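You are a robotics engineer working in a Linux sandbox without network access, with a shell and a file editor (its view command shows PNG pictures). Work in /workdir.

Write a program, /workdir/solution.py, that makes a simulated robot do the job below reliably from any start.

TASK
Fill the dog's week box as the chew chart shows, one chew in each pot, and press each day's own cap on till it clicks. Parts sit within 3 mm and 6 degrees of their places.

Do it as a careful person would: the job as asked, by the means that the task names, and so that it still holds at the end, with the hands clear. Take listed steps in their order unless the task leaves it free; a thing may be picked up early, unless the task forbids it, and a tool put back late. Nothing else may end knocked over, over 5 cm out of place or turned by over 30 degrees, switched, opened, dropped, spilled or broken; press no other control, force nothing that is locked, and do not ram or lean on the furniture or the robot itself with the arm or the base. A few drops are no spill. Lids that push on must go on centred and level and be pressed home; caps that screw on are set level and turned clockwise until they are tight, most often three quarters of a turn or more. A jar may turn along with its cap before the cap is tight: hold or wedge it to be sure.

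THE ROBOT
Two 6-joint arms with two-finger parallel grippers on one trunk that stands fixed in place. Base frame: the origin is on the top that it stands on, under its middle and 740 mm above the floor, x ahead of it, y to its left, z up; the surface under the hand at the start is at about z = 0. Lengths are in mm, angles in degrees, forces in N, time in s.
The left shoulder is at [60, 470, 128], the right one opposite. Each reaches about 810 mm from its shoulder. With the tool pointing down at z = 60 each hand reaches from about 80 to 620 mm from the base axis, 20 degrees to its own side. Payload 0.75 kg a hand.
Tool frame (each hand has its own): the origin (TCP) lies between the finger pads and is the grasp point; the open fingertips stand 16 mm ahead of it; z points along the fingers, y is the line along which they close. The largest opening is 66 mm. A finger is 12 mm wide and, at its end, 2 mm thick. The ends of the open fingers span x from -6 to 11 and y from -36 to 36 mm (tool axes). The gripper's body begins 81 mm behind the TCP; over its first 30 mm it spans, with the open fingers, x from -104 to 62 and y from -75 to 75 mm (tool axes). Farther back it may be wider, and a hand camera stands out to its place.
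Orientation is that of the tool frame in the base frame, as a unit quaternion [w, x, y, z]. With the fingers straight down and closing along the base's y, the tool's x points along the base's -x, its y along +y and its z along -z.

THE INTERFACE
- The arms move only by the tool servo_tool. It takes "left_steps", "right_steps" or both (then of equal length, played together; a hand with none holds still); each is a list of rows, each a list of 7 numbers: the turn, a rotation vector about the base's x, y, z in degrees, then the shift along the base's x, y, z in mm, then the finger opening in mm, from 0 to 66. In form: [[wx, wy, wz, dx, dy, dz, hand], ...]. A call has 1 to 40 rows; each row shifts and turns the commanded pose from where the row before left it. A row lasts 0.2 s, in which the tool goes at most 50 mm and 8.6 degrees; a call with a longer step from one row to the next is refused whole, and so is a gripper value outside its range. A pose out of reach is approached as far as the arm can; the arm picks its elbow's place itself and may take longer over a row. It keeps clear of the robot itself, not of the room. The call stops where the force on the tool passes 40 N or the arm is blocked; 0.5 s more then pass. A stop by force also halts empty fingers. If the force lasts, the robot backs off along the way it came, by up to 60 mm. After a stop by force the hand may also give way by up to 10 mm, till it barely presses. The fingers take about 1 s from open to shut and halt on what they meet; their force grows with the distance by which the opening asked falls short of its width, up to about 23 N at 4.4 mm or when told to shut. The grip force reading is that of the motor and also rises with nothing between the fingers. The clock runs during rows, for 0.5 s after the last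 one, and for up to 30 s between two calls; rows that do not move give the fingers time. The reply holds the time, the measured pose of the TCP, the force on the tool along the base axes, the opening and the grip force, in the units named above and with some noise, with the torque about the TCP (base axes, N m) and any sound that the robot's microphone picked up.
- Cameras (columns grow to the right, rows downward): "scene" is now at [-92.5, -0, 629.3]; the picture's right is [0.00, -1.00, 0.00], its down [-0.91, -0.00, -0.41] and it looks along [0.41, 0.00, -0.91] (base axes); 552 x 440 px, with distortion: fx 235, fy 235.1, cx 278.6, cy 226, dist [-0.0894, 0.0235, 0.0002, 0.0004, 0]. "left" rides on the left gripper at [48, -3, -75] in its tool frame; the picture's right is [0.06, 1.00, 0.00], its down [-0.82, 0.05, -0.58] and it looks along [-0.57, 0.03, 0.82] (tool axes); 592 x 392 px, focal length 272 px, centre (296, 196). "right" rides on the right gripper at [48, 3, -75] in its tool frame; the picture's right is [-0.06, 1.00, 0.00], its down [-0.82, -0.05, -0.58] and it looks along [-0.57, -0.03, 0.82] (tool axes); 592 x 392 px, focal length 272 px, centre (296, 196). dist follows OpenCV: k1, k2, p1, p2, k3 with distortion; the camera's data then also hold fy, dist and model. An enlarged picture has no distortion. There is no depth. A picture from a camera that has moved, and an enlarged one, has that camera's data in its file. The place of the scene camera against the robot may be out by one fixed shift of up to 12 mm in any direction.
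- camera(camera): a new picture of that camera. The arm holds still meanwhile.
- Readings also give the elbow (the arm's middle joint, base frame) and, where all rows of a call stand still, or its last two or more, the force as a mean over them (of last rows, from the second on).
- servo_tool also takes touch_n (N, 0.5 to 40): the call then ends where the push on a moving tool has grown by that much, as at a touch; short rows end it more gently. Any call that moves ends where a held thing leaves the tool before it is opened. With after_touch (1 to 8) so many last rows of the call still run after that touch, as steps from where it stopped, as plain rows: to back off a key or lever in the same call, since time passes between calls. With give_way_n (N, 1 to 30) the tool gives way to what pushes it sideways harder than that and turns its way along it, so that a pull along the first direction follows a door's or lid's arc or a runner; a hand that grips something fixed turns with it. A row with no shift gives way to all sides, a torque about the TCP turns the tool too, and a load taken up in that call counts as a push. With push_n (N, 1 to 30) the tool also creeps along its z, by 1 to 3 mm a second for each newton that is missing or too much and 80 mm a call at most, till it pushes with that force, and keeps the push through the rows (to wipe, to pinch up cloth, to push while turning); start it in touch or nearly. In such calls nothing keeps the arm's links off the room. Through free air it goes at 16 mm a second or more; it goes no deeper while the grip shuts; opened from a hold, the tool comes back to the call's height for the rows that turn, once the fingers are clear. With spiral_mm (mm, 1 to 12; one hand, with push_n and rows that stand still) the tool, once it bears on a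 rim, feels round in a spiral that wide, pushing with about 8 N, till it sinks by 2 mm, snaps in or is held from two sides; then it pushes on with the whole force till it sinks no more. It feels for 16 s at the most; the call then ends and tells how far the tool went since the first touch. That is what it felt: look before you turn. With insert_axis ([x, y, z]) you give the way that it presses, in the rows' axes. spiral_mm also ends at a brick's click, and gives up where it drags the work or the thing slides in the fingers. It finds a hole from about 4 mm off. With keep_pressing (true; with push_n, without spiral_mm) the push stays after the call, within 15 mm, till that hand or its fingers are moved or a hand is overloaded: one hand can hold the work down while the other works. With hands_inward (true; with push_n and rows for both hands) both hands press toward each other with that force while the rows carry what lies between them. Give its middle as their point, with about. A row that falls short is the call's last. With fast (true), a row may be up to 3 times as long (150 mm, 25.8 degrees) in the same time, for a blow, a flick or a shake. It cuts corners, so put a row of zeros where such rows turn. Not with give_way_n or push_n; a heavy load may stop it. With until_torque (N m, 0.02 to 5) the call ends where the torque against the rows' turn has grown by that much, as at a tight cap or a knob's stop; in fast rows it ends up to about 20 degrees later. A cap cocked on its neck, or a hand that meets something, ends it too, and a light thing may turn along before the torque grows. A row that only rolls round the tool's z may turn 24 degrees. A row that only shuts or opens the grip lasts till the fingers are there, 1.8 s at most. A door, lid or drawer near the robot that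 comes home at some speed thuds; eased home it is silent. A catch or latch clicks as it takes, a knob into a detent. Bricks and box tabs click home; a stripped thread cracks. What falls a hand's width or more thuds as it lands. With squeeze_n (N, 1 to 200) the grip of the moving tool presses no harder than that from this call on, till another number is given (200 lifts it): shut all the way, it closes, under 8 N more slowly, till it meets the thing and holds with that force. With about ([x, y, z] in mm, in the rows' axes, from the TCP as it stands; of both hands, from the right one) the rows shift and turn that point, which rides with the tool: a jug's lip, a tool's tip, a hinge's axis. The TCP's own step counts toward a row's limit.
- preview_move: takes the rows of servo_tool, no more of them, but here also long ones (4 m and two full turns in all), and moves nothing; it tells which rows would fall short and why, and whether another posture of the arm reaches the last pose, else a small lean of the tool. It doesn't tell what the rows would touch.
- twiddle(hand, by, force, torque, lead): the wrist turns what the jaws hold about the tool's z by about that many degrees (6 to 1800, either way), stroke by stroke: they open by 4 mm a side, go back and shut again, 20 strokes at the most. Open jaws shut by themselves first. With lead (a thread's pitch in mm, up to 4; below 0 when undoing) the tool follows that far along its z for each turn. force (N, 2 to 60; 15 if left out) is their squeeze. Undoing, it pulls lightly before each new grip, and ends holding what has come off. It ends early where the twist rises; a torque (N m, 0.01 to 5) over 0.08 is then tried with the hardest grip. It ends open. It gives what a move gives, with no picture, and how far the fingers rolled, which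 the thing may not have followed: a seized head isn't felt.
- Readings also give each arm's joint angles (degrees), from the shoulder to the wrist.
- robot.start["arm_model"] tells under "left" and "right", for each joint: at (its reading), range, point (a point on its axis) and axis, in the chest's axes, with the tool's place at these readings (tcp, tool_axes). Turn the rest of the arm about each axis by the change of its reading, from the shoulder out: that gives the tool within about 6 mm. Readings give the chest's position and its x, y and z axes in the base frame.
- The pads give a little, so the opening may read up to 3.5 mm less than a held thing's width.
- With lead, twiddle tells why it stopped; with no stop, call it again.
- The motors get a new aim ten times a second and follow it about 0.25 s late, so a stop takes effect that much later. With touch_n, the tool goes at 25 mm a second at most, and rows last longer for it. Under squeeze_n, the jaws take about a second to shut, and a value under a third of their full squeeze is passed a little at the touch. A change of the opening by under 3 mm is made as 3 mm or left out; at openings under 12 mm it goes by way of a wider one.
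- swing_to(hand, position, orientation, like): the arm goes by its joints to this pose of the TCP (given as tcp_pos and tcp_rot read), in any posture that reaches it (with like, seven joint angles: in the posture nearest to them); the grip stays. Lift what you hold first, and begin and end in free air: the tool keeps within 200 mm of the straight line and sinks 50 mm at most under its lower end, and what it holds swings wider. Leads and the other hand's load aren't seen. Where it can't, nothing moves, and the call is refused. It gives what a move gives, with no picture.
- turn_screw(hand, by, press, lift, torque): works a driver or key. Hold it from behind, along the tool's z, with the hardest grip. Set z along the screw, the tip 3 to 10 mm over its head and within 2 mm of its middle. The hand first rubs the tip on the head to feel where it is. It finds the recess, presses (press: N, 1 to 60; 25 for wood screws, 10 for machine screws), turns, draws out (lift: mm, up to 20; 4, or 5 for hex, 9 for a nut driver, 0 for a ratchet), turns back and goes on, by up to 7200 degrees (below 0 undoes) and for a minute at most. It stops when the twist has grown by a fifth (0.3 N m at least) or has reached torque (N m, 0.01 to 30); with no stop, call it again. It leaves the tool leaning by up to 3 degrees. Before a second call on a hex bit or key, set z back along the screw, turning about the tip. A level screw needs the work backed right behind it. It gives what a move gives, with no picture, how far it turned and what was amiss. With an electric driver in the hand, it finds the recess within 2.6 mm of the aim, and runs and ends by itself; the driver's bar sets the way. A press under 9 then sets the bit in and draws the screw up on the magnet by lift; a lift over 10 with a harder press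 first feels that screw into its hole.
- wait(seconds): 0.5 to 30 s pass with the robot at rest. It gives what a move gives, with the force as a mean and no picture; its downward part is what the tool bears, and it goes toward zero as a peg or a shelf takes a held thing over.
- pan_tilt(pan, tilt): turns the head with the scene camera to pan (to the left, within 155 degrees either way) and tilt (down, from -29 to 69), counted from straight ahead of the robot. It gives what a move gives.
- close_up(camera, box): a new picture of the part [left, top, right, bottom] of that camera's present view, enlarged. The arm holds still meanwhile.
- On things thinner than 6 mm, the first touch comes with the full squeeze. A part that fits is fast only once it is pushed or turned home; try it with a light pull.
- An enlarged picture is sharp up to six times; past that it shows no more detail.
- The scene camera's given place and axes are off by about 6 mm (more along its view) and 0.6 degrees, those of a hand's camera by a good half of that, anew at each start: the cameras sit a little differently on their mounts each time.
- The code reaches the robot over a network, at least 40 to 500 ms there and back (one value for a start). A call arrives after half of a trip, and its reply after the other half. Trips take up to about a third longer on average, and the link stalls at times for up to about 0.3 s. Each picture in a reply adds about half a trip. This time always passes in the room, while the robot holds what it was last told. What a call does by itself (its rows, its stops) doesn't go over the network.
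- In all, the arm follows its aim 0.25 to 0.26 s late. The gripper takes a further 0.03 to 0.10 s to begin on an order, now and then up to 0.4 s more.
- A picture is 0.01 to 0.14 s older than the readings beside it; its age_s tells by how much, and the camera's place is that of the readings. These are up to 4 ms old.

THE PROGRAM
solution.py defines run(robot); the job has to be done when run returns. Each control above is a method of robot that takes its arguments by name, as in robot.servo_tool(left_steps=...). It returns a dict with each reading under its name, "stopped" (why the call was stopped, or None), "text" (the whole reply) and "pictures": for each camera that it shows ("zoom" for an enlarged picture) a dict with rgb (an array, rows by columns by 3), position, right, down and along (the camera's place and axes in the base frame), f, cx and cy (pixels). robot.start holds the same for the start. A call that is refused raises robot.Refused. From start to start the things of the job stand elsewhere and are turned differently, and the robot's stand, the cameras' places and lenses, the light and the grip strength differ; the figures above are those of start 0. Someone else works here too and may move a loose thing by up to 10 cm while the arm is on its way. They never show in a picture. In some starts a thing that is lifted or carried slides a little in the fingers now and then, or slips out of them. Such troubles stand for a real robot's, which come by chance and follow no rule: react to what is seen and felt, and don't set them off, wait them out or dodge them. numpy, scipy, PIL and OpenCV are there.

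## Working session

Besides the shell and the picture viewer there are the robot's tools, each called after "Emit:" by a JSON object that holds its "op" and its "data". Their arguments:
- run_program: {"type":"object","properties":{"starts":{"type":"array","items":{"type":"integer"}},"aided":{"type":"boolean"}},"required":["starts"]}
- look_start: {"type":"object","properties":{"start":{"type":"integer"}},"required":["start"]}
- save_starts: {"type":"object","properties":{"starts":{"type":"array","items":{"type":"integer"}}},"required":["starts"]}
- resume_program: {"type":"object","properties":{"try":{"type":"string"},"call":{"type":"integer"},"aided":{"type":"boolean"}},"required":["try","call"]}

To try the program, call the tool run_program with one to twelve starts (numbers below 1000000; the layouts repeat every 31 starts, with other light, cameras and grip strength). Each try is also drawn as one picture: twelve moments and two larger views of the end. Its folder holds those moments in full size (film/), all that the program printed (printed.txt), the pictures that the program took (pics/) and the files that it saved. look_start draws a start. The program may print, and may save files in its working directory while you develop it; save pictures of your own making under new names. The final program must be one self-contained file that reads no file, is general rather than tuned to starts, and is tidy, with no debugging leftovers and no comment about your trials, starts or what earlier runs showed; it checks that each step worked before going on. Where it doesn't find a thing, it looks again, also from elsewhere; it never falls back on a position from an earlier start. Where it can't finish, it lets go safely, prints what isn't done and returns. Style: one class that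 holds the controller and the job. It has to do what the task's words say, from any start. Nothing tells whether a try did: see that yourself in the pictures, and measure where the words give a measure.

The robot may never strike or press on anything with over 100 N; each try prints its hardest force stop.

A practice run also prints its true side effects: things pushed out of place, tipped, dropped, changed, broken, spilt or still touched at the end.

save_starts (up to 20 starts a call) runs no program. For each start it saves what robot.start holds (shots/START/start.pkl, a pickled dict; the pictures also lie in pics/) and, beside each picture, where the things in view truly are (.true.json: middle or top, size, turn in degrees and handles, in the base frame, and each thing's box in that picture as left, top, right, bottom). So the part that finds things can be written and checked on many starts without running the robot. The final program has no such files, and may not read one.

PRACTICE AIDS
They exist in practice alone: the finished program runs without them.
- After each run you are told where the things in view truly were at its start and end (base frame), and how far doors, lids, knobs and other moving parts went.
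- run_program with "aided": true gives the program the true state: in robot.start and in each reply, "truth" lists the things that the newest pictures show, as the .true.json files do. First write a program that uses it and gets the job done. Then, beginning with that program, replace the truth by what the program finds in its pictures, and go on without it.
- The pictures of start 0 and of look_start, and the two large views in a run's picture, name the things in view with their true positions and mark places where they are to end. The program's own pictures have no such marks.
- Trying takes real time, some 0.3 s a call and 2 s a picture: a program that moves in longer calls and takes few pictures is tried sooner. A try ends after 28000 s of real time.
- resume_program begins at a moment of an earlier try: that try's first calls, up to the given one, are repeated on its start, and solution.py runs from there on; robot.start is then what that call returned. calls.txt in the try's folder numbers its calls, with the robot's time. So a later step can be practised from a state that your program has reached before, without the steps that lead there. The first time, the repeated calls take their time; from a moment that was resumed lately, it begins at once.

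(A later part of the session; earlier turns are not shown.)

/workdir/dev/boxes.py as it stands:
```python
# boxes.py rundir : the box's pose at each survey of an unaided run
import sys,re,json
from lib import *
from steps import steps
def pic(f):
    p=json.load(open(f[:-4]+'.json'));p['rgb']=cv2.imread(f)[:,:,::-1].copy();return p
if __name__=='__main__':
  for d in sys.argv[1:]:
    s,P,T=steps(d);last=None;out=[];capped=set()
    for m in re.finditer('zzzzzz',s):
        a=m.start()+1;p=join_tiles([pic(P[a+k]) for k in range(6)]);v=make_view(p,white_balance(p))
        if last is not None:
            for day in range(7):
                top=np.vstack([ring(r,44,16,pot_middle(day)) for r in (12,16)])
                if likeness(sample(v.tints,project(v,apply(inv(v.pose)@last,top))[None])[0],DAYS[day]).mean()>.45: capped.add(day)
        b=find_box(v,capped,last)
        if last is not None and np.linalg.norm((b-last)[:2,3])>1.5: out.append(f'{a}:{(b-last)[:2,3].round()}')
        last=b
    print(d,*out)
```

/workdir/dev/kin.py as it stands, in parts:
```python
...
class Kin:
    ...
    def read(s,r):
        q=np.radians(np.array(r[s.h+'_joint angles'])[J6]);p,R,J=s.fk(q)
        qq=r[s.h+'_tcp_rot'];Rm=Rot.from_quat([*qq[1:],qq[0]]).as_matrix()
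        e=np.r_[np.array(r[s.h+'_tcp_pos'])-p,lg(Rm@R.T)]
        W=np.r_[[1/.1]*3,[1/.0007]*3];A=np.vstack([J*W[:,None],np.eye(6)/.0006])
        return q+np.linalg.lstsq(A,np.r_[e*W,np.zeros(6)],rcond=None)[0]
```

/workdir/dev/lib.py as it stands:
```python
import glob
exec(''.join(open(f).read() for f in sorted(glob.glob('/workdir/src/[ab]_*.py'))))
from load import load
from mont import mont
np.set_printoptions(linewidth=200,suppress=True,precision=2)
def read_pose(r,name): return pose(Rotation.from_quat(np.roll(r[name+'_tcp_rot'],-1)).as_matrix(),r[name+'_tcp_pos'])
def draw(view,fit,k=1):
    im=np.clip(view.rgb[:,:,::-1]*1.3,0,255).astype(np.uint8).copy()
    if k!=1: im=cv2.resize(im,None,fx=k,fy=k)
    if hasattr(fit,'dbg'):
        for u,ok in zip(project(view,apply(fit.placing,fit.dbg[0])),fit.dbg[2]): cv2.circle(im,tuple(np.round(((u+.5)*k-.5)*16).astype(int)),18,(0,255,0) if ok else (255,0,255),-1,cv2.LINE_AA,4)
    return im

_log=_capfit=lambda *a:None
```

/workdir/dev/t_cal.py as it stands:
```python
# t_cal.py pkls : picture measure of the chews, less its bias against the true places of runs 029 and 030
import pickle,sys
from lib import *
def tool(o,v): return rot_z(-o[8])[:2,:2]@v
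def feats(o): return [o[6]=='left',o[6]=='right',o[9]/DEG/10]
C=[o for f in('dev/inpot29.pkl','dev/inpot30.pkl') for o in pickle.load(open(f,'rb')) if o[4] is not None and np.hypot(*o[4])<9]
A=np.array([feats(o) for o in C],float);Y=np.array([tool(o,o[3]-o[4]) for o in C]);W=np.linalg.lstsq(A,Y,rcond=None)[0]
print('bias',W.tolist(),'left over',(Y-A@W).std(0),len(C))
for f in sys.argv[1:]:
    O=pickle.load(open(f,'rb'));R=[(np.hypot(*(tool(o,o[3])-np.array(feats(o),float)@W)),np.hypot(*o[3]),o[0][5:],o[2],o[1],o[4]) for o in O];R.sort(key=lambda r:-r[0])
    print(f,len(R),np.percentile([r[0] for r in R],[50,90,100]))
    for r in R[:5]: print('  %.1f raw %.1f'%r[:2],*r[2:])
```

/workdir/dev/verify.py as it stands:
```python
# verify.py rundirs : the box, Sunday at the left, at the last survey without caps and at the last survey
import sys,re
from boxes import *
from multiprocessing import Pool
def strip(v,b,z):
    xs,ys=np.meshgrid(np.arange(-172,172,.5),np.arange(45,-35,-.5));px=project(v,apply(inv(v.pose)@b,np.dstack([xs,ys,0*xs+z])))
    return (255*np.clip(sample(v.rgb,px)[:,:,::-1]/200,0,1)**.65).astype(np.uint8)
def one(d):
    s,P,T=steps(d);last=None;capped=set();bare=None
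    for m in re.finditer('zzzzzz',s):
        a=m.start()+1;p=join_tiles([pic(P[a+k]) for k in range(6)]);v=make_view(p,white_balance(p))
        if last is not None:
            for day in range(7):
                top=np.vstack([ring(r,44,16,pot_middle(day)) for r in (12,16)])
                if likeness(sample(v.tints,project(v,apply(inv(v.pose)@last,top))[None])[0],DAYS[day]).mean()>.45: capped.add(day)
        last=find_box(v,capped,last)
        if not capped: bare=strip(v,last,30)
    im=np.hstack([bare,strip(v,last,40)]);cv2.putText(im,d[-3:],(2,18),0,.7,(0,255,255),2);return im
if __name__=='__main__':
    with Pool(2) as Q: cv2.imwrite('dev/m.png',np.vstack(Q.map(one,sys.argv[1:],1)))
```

Emit:
{"op": "run_program", "data": {"starts": [258,259,260,261,262,263,264,265,266,267,268,269]}}

```text
start 258: the program ran to its end; ended at 1166 s after 640 calls; force stops 0; side effects: none; picture: runs/032_start258/film.png
truly, at the start (base frame, mm): week box middle [411.0, -59.0, 18.0], turned -89.0 degrees; flea chew middle [166.0, 137.0, 12.0], turned -83.0 degrees; joint chew middle [206.0, 114.0, 12.0], turned -58.0 degrees; skin chew middle [158.0, 192.0, 12.0], turned -33.0 degrees; joint chew middle [199.0, 169.0, 12.0], turned -8.0 degrees; joint chew middle [246.0, 96.0, 12.0], turned 17.0 degrees; skin chew middle [171.0, 82.0, 12.0], turned 42.0 degrees; joint chew middle [235.0, 195.0, 12.0], turned 67.0 degrees; sunday cap middle [47.0, -116.0, 8.0], turned -67.0 degrees; monday cap middle [163.0, -307.0, 8.0], turned 157.0 degrees; tuesday cap middle [254.0, -82.0, 8.0], turned 99.0 degrees; wednesday cap middle [504.0, -319.0, 8.0], turned 93.0 degrees; thursday cap middle [357.0, -432.0, 8.0], turned 114.0 degrees; friday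 cap middle [321.0, -100.0, 8.0], turned -14.0 degrees; saturday cap middle [317.0, -218.0, 8.0], turned -72.0 degrees; chew dish middle [202.0, 141.0, 6.0], turned -83.0 degrees
truly, at the end (base frame, mm): week box middle [411.0, -57.0, 18.0], turned -89.0 degrees; sunday cap middle [421.0, 81.0, 36.0], turned -50.0 degrees; monday cap middle [422.0, 35.0, 36.0], turned -111.0 degrees; tuesday cap middle [422.0, -11.0, 36.0], turned 100.0 degrees; wednesday cap middle [423.0, -57.0, 36.0], turned 138.0 degrees; thursday cap middle [424.0, -103.0, 36.0], turned 174.0 degrees; friday cap middle [425.0, -149.0, 36.0], turned 16.0 degrees; saturday cap middle [425.0, -195.0, 36.0], turned -42.0 degrees
The week box is filled and closed.

start 259: the program ran to its end; ended at 1284 s after 723 calls; force stops 0; side effects: none; picture: runs/032_start259/film.png
truly, at the start (base frame, mm): week box middle [283.0, 198.0, 18.0], turned 171.0 degrees; flea chew middle [295.0, 447.0, 12.0], turned -73.0 degrees; joint chew middle [338.0, 431.0, 12.0], turned -48.0 degrees; skin chew middle [277.0, 499.0, 12.0], turned -23.0 degrees; joint chew middle [321.0, 484.0, 12.0], turned 2.0 degrees; joint chew middle [380.0, 421.0, 12.0], turned 27.0 degrees; skin chew middle [309.0, 394.0, 12.0], turned 52.0 degrees; joint chew middle [352.0, 517.0, 12.0], turned 77.0 degrees; sunday cap middle [328.0, -237.0, 8.0], turned 129.0 degrees; monday cap middle [257.0, -157.0, 8.0], turned -141.0 degrees; tuesday cap middle [244.0, 14.0, 8.0], turned -48.0 degrees; wednesday cap middle [93.0, -246.0, 8.0], turned 163.0 degrees; thursday cap middle [417.0, 50.0, 8.0], turned -82.0 degrees; friday cap middle [566.0, -200.0, 8.0], turned 140.0 degrees; saturday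 cap middle [461.0, -102.0, 8.0], turned -143.0 degrees; chew chart middle [622.0, 112.0, 133.0], turned -85.0 degrees
truly, at the end (base frame, mm): week box middle [283.0, 197.0, 18.0], turned 170.0 degrees; sunday cap middle [417.0, 163.0, 36.0], turned -151.0 degrees; monday cap middle [372.0, 170.0, 36.0], turned -62.0 degrees; tuesday cap middle [327.0, 178.0, 36.0], turned 3.0 degrees; wednesday cap middle [281.0, 186.0, 36.0], turned -141.0 degrees; thursday cap middle [236.0, 193.0, 36.0], turned -64.0 degrees; friday cap middle [191.0, 201.0, 36.0], turned -80.0 degrees; saturday cap middle [145.0, 208.0, 36.0], turned -18.0 degrees; chew dish middle [329.0, 458.0, 6.0], turned -73.0 degrees; filter tray middle [395.0, -955.0, 12.0], turned 0.0 degrees
The week box is filled and closed.

start 260: the program ran to its end; ended at 1403 s after 729 calls; force stops 0; side effects: none; picture: runs/032_start260/film.png
truly, at the start (base frame, mm): week box middle [394.0, -124.0, 18.0], turned 86.0 degrees; flea chew middle [158.0, 299.0, 12.0], turned -126.0 degrees; joint chew middle [171.0, 255.0, 12.0], turned -101.0 degrees; skin chew middle [189.0, 345.0, 12.0], turned -76.0 degrees; joint chew middle [203.0, 301.0, 12.0], turned -51.0 degrees; joint chew middle [188.0, 215.0, 12.0], turned -26.0 degrees; skin chew middle [124.0, 256.0, 12.0], turned -1.0 degrees; joint chew middle [248.0, 296.0, 12.0], turned 24.0 degrees; sunday cap middle [245.0, -48.0, 8.0], turned -37.0 degrees; monday cap middle [591.0, -301.0, 8.0], turned 150.0 degrees; tuesday cap middle [255.0, -193.0, 8.0], turned -131.0 degrees; wednesday cap middle [434.0, -351.0, 8.0], turned 133.0 degrees; thursday cap middle [256.0, -342.0, 8.0], turned -56.0 degrees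; friday cap middle [182.0, -132.0, 8.0], turned -107.0 degrees; saturday cap middle [104.0, -342.0, 8.0], turned -4.0 degrees; chew chart middle [622.0, -21.0, 133.0], turned -88.0 degrees
truly, at the end (base frame, mm): week box middle [394.0, -124.0, 18.0], turned 86.0 degrees; sunday cap middle [373.0, -261.0, 36.0], turned -41.0 degrees; monday cap middle [376.0, -215.0, 36.0], turned -63.0 degrees; tuesday cap middle [379.0, -169.0, 36.0], turned -133.0 degrees; wednesday cap middle [382.0, -123.0, 36.0], turned 159.0 degrees; thursday cap middle [385.0, -77.0, 36.0], turned -15.0 degrees; friday cap middle [388.0, -31.0, 36.0], turned -127.0 degrees; saturday cap middle [391.0, 15.0, 36.0], turned -161.0 degrees; chew dish middle [187.0, 278.0, 6.0], turned -126.0 degrees
The week box is filled and closed.

start 261: the program ran to its end; ended at 1195 s after 720 calls; force stops 0; side effects: none; picture: runs/032_start261/film.png
truly, at the start (base frame, mm): week box middle [332.0, -46.0, 18.0], turned 101.0 degrees; flea chew middle [146.0, 282.0, 12.0], turned -99.0 degrees; joint chew middle [178.0, 249.0, 12.0], turned -74.0 degrees; skin chew middle [152.0, 337.0, 12.0], turned -49.0 degrees; joint chew middle [186.0, 304.0, 12.0], turned -24.0 degrees; joint chew middle [212.0, 222.0, 12.0], turned 1.0 degrees; skin chew middle [136.0, 228.0, 12.0], turned 26.0 degrees; joint chew middle [228.0, 320.0, 12.0], turned 51.0 degrees; sunday cap middle [29.0, -336.0, 8.0], turned -6.0 degrees; monday cap middle [202.0, -363.0, 8.0], turned -5.0 degrees; tuesday cap middle [175.0, -113.0, 8.0], turned -16.0 degrees; wednesday cap middle [486.0, -404.0, 8.0], turned -80.0 degrees; thursday cap middle [276.0, -318.0, 8.0], turned 5.0 degrees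; friday cap middle [347.0, -302.0, 8.0], turned 175.0 degrees; saturday cap middle [387.0, -460.0, 8.0], turned -160.0 degrees; chew chart middle [591.0, 30.0, 133.0], turned -105.0 degrees
truly, at the end (base frame, mm): week box middle [332.0, -47.0, 18.0], turned 101.0 degrees; joint chew middle [320.0, -49.0, 22.0], turned -77.0 degrees; skin chew middle [303.0, 41.0, 22.0], turned -65.0 degrees; joint chew middle [294.0, 86.0, 22.0], turned -42.0 degrees; joint chew middle [338.0, -139.0, 22.0], turned -58.0 degrees; skin chew middle [330.0, -93.0, 22.0], turned 12.0 degrees; joint chew middle [312.0, -5.0, 22.0], turned 4.0 degrees; sunday cap middle [347.0, -184.0, 36.0], turned -41.0 degrees; monday cap middle [338.0, -139.0, 36.0], turned 21.0 degrees; tuesday cap middle [329.0, -94.0, 36.0], turned -21.0 degrees; wednesday cap middle [320.0, -49.0, 36.0], turned -24.0 degrees; thursday cap middle [311.0, -4.0, 36.0], turned 45.0 degrees; friday cap middle [302.0, 41.0, 36.0], turned -144.0 degrees; saturday cap middle [294.0, 87.0, 36.0], turned -139.0 degrees; chew dish middle [182.0, 277.0, 6.0], turned -99.0 degrees
The week box is filled and closed.

start 262: the program ran to its end; ended at 1171 s after 671 calls; force stops 0; side effects: none; picture: runs/032_start262/film.png
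truly, at the start (base frame, mm): week box middle [328.0, -33.0, 18.0], turned -93.0 degrees; flea chew middle [205.0, 302.0, 12.0], turned -118.0 degrees; joint chew middle [224.0, 260.0, 12.0], turned -93.0 degrees; skin chew middle [229.0, 352.0, 12.0], turned -68.0 degrees; joint chew middle [250.0, 310.0, 12.0], turned -43.0 degrees; joint chew middle [246.0, 223.0, 12.0], turned -18.0 degrees; skin chew middle [177.0, 255.0, 12.0], turned 7.0 degrees; joint chew middle [295.0, 311.0, 12.0], turned 32.0 degrees; sunday cap middle [461.0, 0.0, 8.0], turned 170.0 degrees; monday cap middle [248.0, -414.0, 8.0], turned 59.0 degrees; tuesday cap middle [329.0, -371.0, 8.0], turned 160.0 degrees; wednesday cap middle [402.0, -324.0, 8.0], turned 46.0 degrees; thursday cap middle [163.0, -22.0, 8.0], turned -75.0 degrees; friday cap middle [459.0, -138.0, 8.0], turned 28.0 degrees; saturday cap middle [301.0, -267.0, 8.0], turned -131.0 degrees; chew dish middle [237.0, 285.0, 6.0], turned -118.0 degrees
truly, at the end (base frame, mm): week box middle [328.0, -34.0, 18.0], turned -93.0 degrees; sunday cap middle [348.0, 103.0, 36.0], turned 153.0 degrees; monday cap middle [345.0, 57.0, 36.0], turned -153.0 degrees; tuesday cap middle [343.0, 12.0, 36.0], turned -142.0 degrees; wednesday cap middle [340.0, -34.0, 36.0], turned 88.0 degrees; thursday cap middle [337.0, -80.0, 36.0], turned -77.0 degrees; friday cap middle [335.0, -126.0, 36.0], turned 11.0 degrees; saturday cap middle [332.0, -172.0, 36.0], turned -119.0 degrees; chew dish middle [237.0, 285.0, 6.0], turned -118.0 degrees
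The week box is filled and closed.

start 263: the program ran to its end; ended at 1525 s after 702 calls; force stops 0; side effects: none; picture: runs/032_start263/film.png
truly, at the start (base frame, mm): week box middle [330.0, -37.0, 18.0], turned 91.0 degrees; flea chew middle [171.0, 274.0, 12.0], turned -81.0 degrees; joint chew middle [212.0, 252.0, 12.0], turned -56.0 degrees; skin chew middle [160.0, 328.0, 12.0], turned -31.0 degrees; joint chew middle [202.0, 307.0, 12.0], turned -6.0 degrees; joint chew middle [252.0, 237.0, 12.0], turned 19.0 degrees; skin chew middle [178.0, 219.0, 12.0], turned 44.0 degrees; joint chew middle [237.0, 335.0, 12.0], turned 69.0 degrees; sunday cap middle [206.0, 64.0, 8.0], turned -7.0 degrees; monday cap middle [290.0, -381.0, 8.0], turned -175.0 degrees; tuesday cap middle [169.0, -374.0, 8.0], turned -146.0 degrees; wednesday cap middle [167.0, -558.0, 8.0], turned 23.0 degrees; thursday cap middle [170.0, -37.0, 8.0], turned 171.0 degrees; friday cap middle [580.0, -309.0, 8.0], turned 20.0 degrees; saturday cap middle [184.0, -126.0, 8.0], turned 50.0 degrees; chew dish middle [207.0, 280.0, 6.0], turned -81.0 degrees
truly, at the end (base frame, mm): week box middle [329.0, -37.0, 18.0], turned 91.0 degrees; sunday cap middle [320.0, -176.0, 36.0], turned -20.0 degrees; monday cap middle [319.0, -130.0, 36.0], turned -129.0 degrees; tuesday cap middle [318.0, -84.0, 36.0], turned -131.0 degrees; wednesday cap middle [317.0, -38.0, 36.0], turned 174.0 degrees; thursday cap middle [316.0, 8.0, 36.0], turned 172.0 degrees; friday cap middle [315.0, 54.0, 36.0], turned 81.0 degrees; saturday cap middle [314.0, 100.0, 36.0], turned 51.0 degrees; chew dish middle [207.0, 280.0, 6.0], turned -81.0 degrees
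Trying again: the joint chew is not where it was.
The week box is filled and closed.

start 264: the program ran to its end; ended at 1299 s after 736 calls; force stops 0; side effects: none; picture: runs/032_start264/film.png
truly, at the start (base frame, mm): week box middle [327.0, -28.0, 18.0], turned -89.0 degrees; flea chew middle [194.0, 279.0, 12.0], turned -87.0 degrees; joint chew middle [232.0, 253.0, 12.0], turned -62.0 degrees; skin chew middle [189.0, 334.0, 12.0], turned -37.0 degrees; joint chew middle [228.0, 309.0, 12.0], turned -12.0 degrees; joint chew middle [270.0, 233.0, 12.0], turned 13.0 degrees; skin chew middle [195.0, 224.0, 12.0], turned 38.0 degrees; joint chew middle [266.0, 333.0, 12.0], turned 63.0 degrees; sunday cap middle [183.0, -153.0, 8.0], turned -122.0 degrees; monday cap middle [465.0, -220.0, 8.0], turned 34.0 degrees; tuesday cap middle [204.0, 32.0, 8.0], turned 117.0 degrees; wednesday cap middle [241.0, -441.0, 8.0], turned -14.0 degrees; thursday cap middle [545.0, -404.0, 8.0], turned -29.0 degrees; friday cap middle [450.0, -435.0, 8.0], turned -20.0 degrees; saturday cap middle [221.0, -276.0, 8.0], turned -4.0 degrees; chew chart middle [595.0, 81.0, 133.0], turned -84.0 degrees
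truly, at the end (base frame, mm): week box middle [327.0, -28.0, 18.0], turned -89.0 degrees; sunday cap middle [337.0, 110.0, 36.0], turned -106.0 degrees; monday cap middle [338.0, 64.0, 36.0], turned 98.0 degrees; tuesday cap middle [338.0, 18.0, 36.0], turned 117.0 degrees; wednesday cap middle [339.0, -28.0, 36.0], turned 48.0 degrees; thursday cap middle [340.0, -74.0, 36.0], turned 47.0 degrees; friday cap middle [340.0, -120.0, 36.0], turned 40.0 degrees; saturday cap middle [341.0, -166.0, 36.0], turned -30.0 degrees; chew dish middle [230.0, 281.0, 6.0], turned -87.0 degrees
Trying again: the saturday cap is not where it was.
The week box is filled and closed.

start 265: the program ran to its end; ended at 1342 s after 680 calls; force stops 0; side effects: none; picture: runs/032_start265/film.png
truly, at the start (base frame, mm): week box middle [321.0, -88.0, 18.0], turned 96.0 degrees; flea chew middle [161.0, 230.0, 12.0], turned -94.0 degrees; joint chew middle [195.0, 199.0, 12.0], turned -69.0 degrees; skin chew middle [163.0, 285.0, 12.0], turned -44.0 degrees; joint chew middle [199.0, 255.0, 12.0], turned -19.0 degrees; joint chew middle [231.0, 174.0, 12.0], turned 6.0 degrees; skin chew middle [154.0, 175.0, 12.0], turned 31.0 degrees; joint chew middle [239.0, 274.0, 12.0], turned 56.0 degrees; sunday cap middle [362.0, -354.0, 8.0], turned 0.0 degrees; monday cap middle [440.0, -346.0, 8.0], turned -83.0 degrees; tuesday cap middle [88.0, -305.0, 8.0], turned -164.0 degrees; wednesday cap middle [275.0, -543.0, 8.0], turned 168.0 degrees; thursday cap middle [215.0, -58.0, 8.0], turned -20.0 degrees; friday cap middle [196.0, -373.0, 8.0], turned 118.0 degrees; saturday cap middle [185.0, -156.0, 8.0], turned -106.0 degrees; chew chart middle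 [559.0, -39.0, 133.0], turned -99.0 degrees
truly, at the end (base frame, mm): week box middle [320.0, -88.0, 18.0], turned 96.0 degrees; joint chew middle [308.0, -89.0, 22.0], turned -33.0 degrees; skin chew middle [300.0, 2.0, 22.0], turned -70.0 degrees; joint chew middle [295.0, 48.0, 22.0], turned -31.0 degrees; joint chew middle [317.0, -181.0, 22.0], turned -76.0 degrees; skin chew middle [314.0, -134.0, 22.0], turned 6.0 degrees; joint chew middle [304.0, -44.0, 22.0], turned -1.0 degrees; sunday cap middle [322.0, -227.0, 36.0], turned 36.0 degrees; monday cap middle [318.0, -181.0, 36.0], turned -2.0 degrees; tuesday cap middle [313.0, -135.0, 36.0], turned -173.0 degrees; wednesday cap middle [309.0, -90.0, 36.0], turned -96.0 degrees; thursday cap middle [304.0, -44.0, 36.0], turned -14.0 degrees; friday cap middle [300.0, 2.0, 36.0], turned 154.0 degrees; saturday cap middle [295.0, 48.0, 36.0], turned -99.0 degrees; chew dish middle [197.0, 227.0, 6.0], turned -94.0 degrees
The week box is filled and closed.

start 266: the program ran to its end; ended at 1219 s after 693 calls; force stops 0; side effects: none; picture: runs/032_start266/film.png
truly, at the start (base frame, mm): week box middle [301.0, 60.0, 18.0], turned -83.0 degrees; flea chew middle [241.0, 381.0, 12.0], turned -77.0 degrees; joint chew middle [284.0, 363.0, 12.0], turned -52.0 degrees; skin chew middle [227.0, 435.0, 12.0], turned -27.0 degrees; joint chew middle [270.0, 417.0, 12.0], turned -2.0 degrees; joint chew middle [325.0, 350.0, 12.0], turned 23.0 degrees; skin chew middle [252.0, 327.0, 12.0], turned 48.0 degrees; joint chew middle [303.0, 447.0, 12.0], turned 73.0 degrees; sunday cap middle [324.0, -173.0, 8.0], turned -122.0 degrees; monday cap middle [522.0, -326.0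, 8.0], turned 54.0 degrees; tuesday cap middle [85.0, -231.0, 8.0], turned -145.0 degrees; wednesday cap middle [328.0, -374.0, 8.0], turned -99.0 degrees; thursday cap middle [530.0, -198.0, 8.0], turned 76.0 degrees; friday cap middle [412.0, -216.0, 8.0], turned 44.0 degrees; saturday cap middle [306.0, -275.0, 8.0], turned -40.0 degrees; chew dish middle [276.0, 390.0, 6.0], turned -77.0 degrees
truly, at the end (base frame, mm): week box middle [300.0, 60.0, 18.0], turned -83.0 degrees; sunday cap middle [294.0, 198.0, 36.0], turned -116.0 degrees; monday cap middle [300.0, 153.0, 36.0], turned 106.0 degrees; tuesday cap middle [306.0, 107.0, 36.0], turned -167.0 degrees; wednesday cap middle [312.0, 62.0, 36.0], turned -94.0 degrees; thursday cap middle [318.0, 16.0, 36.0], turned -174.0 degrees; friday cap middle [324.0, -30.0, 36.0], turned 80.0 degrees; saturday cap middle [330.0, -75.0, 36.0], turned -17.0 degrees; chew dish middle [276.0, 390.0, 6.0], turned -77.0 degrees
The week box is filled and closed.

start 267: the program ran to its end; ended at 1233 s after 764 calls; force stops 1, the hardest at 40 N; side effects: none; picture: runs/032_start267/film.png
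truly, at the start (base frame, mm): week box middle [325.0, 7.0, 18.0], turned -91.0 degrees; flea chew middle [316.0, 376.0, 12.0], turned -116.0 degrees; joint chew middle [337.0, 334.0, 12.0], turned -91.0 degrees; skin chew middle [338.0, 426.0, 12.0], turned -66.0 degrees; joint chew middle [361.0, 385.0, 12.0], turned -41.0 degrees; joint chew middle [361.0, 298.0, 12.0], turned -16.0 degrees; skin chew middle [290.0, 327.0, 12.0], turned 9.0 degrees; joint chew middle [405.0, 388.0, 12.0], turned 34.0 degrees; sunday cap middle [63.0, -167.0, 8.0], turned 133.0 degrees; monday cap middle [367.0, -247.0, 8.0], turned 32.0 degrees; tuesday cap middle [469.0, -295.0, 8.0], turned -7.0 degrees; wednesday cap middle [193.0, 60.0, 8.0], turned -84.0 degrees; thursday cap middle [447.0, -147.0, 8.0], turned 82.0 degrees; friday cap middle [291.0, -290.0, 8.0], turned -50.0 degrees; saturday cap middle [155.0, -107.0, 8.0], turned 90.0 degrees; chew dish middle [349.0, 360.0, 6.0], turned -116.0 degrees
truly, at the end (base frame, mm): week box middle [325.0, 7.0, 18.0], turned -91.0 degrees; sunday cap middle [340.0, 144.0, 36.0], turned 87.0 degrees; monday cap middle [339.0, 98.0, 36.0], turned 63.0 degrees; tuesday cap middle [338.0, 52.0, 36.0], turned 6.0 degrees; wednesday cap middle [337.0, 6.0, 36.0], turned -68.0 degrees; thursday cap middle [337.0, -40.0, 36.0], turned 156.0 degrees; friday cap middle [336.0, -86.0, 36.0], turned -22.0 degrees; saturday cap middle [335.0, -132.0, 36.0], turned 74.0 degrees; chew dish middle [349.0, 360.0, 6.0], turned -116.0 degrees
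The week box is filled and closed.

start 268: the program ran to its end; ended at 1168 s after 655 calls; force stops 0; side effects: none; picture: runs/032_start268/film.png
truly, at the start (base frame, mm): week box middle [254.0, -36.0, 18.0], turned 159.0 degrees; flea chew middle [154.0, 264.0, 12.0], turned -63.0 degrees; joint chew middle [199.0, 256.0, 12.0], turned -38.0 degrees; skin chew middle [127.0, 312.0, 12.0], turned -13.0 degrees; joint chew middle [173.0, 306.0, 12.0], turned 12.0 degrees; joint chew middle [242.0, 253.0, 12.0], turned 37.0 degrees; skin chew middle [177.0, 214.0, 12.0], turned 62.0 degrees; joint chew middle [198.0, 343.0, 12.0], turned 87.0 degrees; sunday cap middle [270.0, -475.0, 8.0], turned -134.0 degrees; monday cap middle [414.0, -202.0, 8.0], turned 7.0 degrees; tuesday cap middle [122.0, -277.0, 8.0], turned -40.0 degrees; wednesday cap middle [307.0, -573.0, 8.0], turned 34.0 degrees; thursday cap middle [225.0, -377.0, 8.0], turned -42.0 degrees; friday cap middle [364.0, -310.0, 8.0], turned -73.0 degrees; saturday cap middle [504.0, -442.0, 8.0], turned 130.0 degrees; chew chart middle [588.0, 39.0, 133.0], turned -94.0 degrees
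truly, at the end (base frame, mm): week box middle [254.0, -39.0, 18.0], turned 159.0 degrees; flea chew middle [381.0, -98.0, 22.0], turned -111.0 degrees; joint chew middle [251.0, -49.0, 22.0], turned -58.0 degrees; skin chew middle [293.0, -66.0, 22.0], turned -125.0 degrees; joint chew middle [335.0, -83.0, 22.0], turned 154.0 degrees; sunday cap middle [379.0, -99.0, 36.0], turned -124.0 degrees; monday cap middle [336.0, -82.0, 36.0], turned -73.0 degrees; tuesday cap middle [293.0, -66.0, 36.0], turned -104.0 degrees; wednesday cap middle [250.0, -50.0, 36.0], turned 71.0 degrees; thursday cap middle [207.0, -34.0, 36.0], turned 58.0 degrees; friday cap middle [164.0, -18.0, 36.0], turned 26.0 degrees; saturday cap middle [121.0, -2.0, 36.0], turned 140.0 degrees; chew dish middle [186.0, 281.0, 6.0], turned -63.0 degrees
The week box is filled and closed.

start 269: the program ran to its end; ended at 1210 s after 693 calls; force stops 0; side effects: none; picture: runs/032_start269/film.png
truly, at the start (base frame, mm): week box middle [337.0, -78.0, 18.0], turned 97.0 degrees; flea chew middle [286.0, 263.0, 12.0], turned -64.0 degrees; joint chew middle [331.0, 254.0, 12.0], turned -39.0 degrees; skin chew middle [260.0, 311.0, 12.0], turned -14.0 degrees; joint chew middle [306.0, 304.0, 12.0], turned 11.0 degrees; joint chew middle [374.0, 250.0, 12.0], turned 36.0 degrees; skin chew middle [308.0, 212.0, 12.0], turned 61.0 degrees; joint chew middle [331.0, 341.0, 12.0], turned 86.0 degrees; sunday cap middle [392.0, -329.0, 8.0], turned 52.0 degrees; monday cap middle [498.0, -408.0, 8.0], turned 56.0 degrees; tuesday cap middle [133.0, -15.0, 8.0], turned 130.0 degrees; wednesday cap middle [276.0, -380.0, 8.0], turned 38.0 degrees; thursday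 cap middle [216.0, -81.0, 8.0], turned -54.0 degrees; friday cap middle [191.0, -366.0, 8.0], turned 174.0 degrees; saturday cap middle [294.0, -542.0, 8.0], turned 91.0 degrees; chew dish middle [318.0, 279.0, 6.0], turned -64.0 degrees
truly, at the end (base frame, mm): week box middle [336.0, -78.0, 18.0], turned 97.0 degrees; joint chew middle [307.0, 59.0, 22.0], turned -76.0 degrees; skin chew middle [330.0, -124.0, 22.0], turned -52.0 degrees; joint chew middle [319.0, -33.0, 22.0], turned -14.0 degrees; joint chew middle [324.0, -79.0, 22.0], turned -31.0 degrees; skin chew middle [314.0, 13.0, 22.0], turned 52.0 degrees; joint chew middle [335.0, -170.0, 22.0], turned -14.0 degrees; sunday cap middle [341.0, -216.0, 36.0], turned 89.0 degrees; monday cap middle [336.0, -171.0, 36.0], turned 123.0 degrees; tuesday cap middle [330.0, -125.0, 36.0], turned 167.0 degrees; wednesday cap middle [324.0, -79.0, 36.0], turned 90.0 degrees; thursday cap middle [318.0, -34.0, 36.0], turned -46.0 degrees; friday cap middle [313.0, 12.0, 36.0], turned -164.0 degrees; saturday cap middle [307.0, 58.0, 36.0], turned 174.0 degrees; chew dish middle [318.0, 279.0, 6.0], turned -64.0 degrees
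The week box is filled and closed.
```

```bash
cd /workdir; python3 dev/t_inpot.py runs/032_start* 2>&1 | head -5; cp dev/inpot.pkl dev/inpot32.pkl; python3 dev/t_cal.py dev/inpot32.pkl | tail -6; python3 dev/verify.py runs/032_start*; python3 -c "
import cv2;im=cv2.imread('dev/m.png');cv2.imwrite('dev/m32_verify.png',cv2.resize(im,None,fx=.65,fy=.65,interpolation=cv2.INTER_AREA))"; cmp solution.py runs/032_start269/solution.py && cmp solution.py runs/031_start246/solution.py && echo same file; grep -h "Trying\|askew" runs/03[12]_start*/printed.txt; python3 - <<'E'
import ast
t=ast.parse(open('/workdir/solution.py').read())
print([n.name for n in t.body if isinstance(n,ast.ClassDef)])
names=[n.id for n in ast.walk(t) if isinstance(n,ast.Name) and isinstance(n.ctx,ast.Load)]+[n.attr for n in ast.walk(t) if isinstance(n,ast.Attribute)]
print('unused',[n.name for n in ast.walk(t) if isinstance(n,ast.FunctionDef) and n.name not in names],[x.id for n in t.body if isinstance(n,ast.Assign) for x in ast.walk(n.targets[0]) if isinstance(x,ast.Name) and x.id not in names])
E
```

```text
84 offset pct [1.44 1.78 2.24 2.3  3.36] >3: 2 >2.5: 3
032_start268 338 0 [-2.25 -2.5 ] None 0.87
032_start260 407 6 [-1.25 -3.  ] None 0.87
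032_start260 363 5 [-1.75 -2.  ] None 0.87
032_start259 81 6 [-1.25 -2.  ] None 0.97
dev/inpot32.pkl 84 [0.72 1.52 2.42]
  2.4 raw 2.4 032_start259 6 81 None
  2.3 raw 3.4 032_start268 0 338 None
  2.2 raw 0.4 032_start258 3 150 None
  2.1 raw 2.0 032_start266 0 287 None
  2.0 raw 2.3 032_start266 2 214 None
same file
Trying again: the joint chew is not where it was.
Trying again: the joint chew is not where it was.
Trying again: the saturday cap is not where it was.
['WeekBoxJob']
unused ['run', '__init__'] []
```

View /workdir/dev/m32_verify.png

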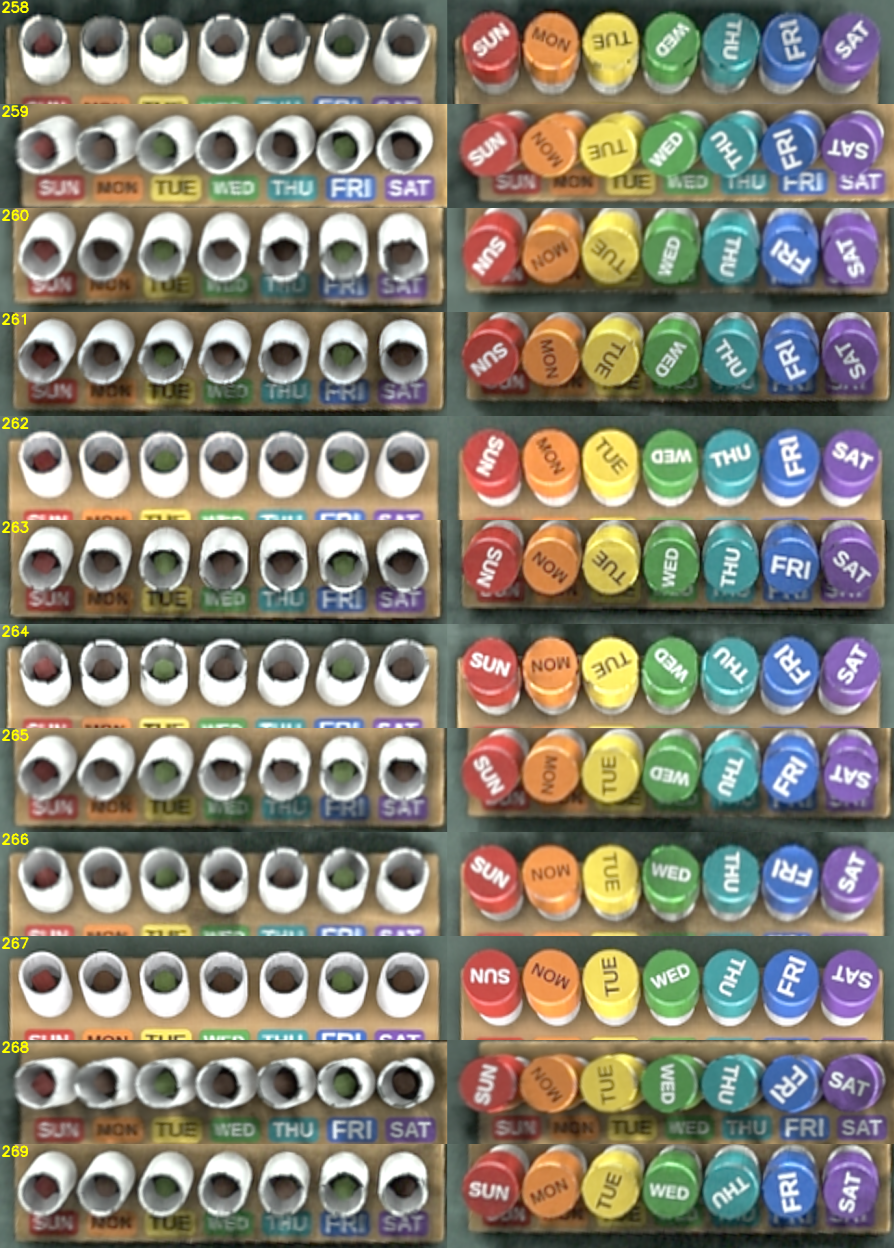

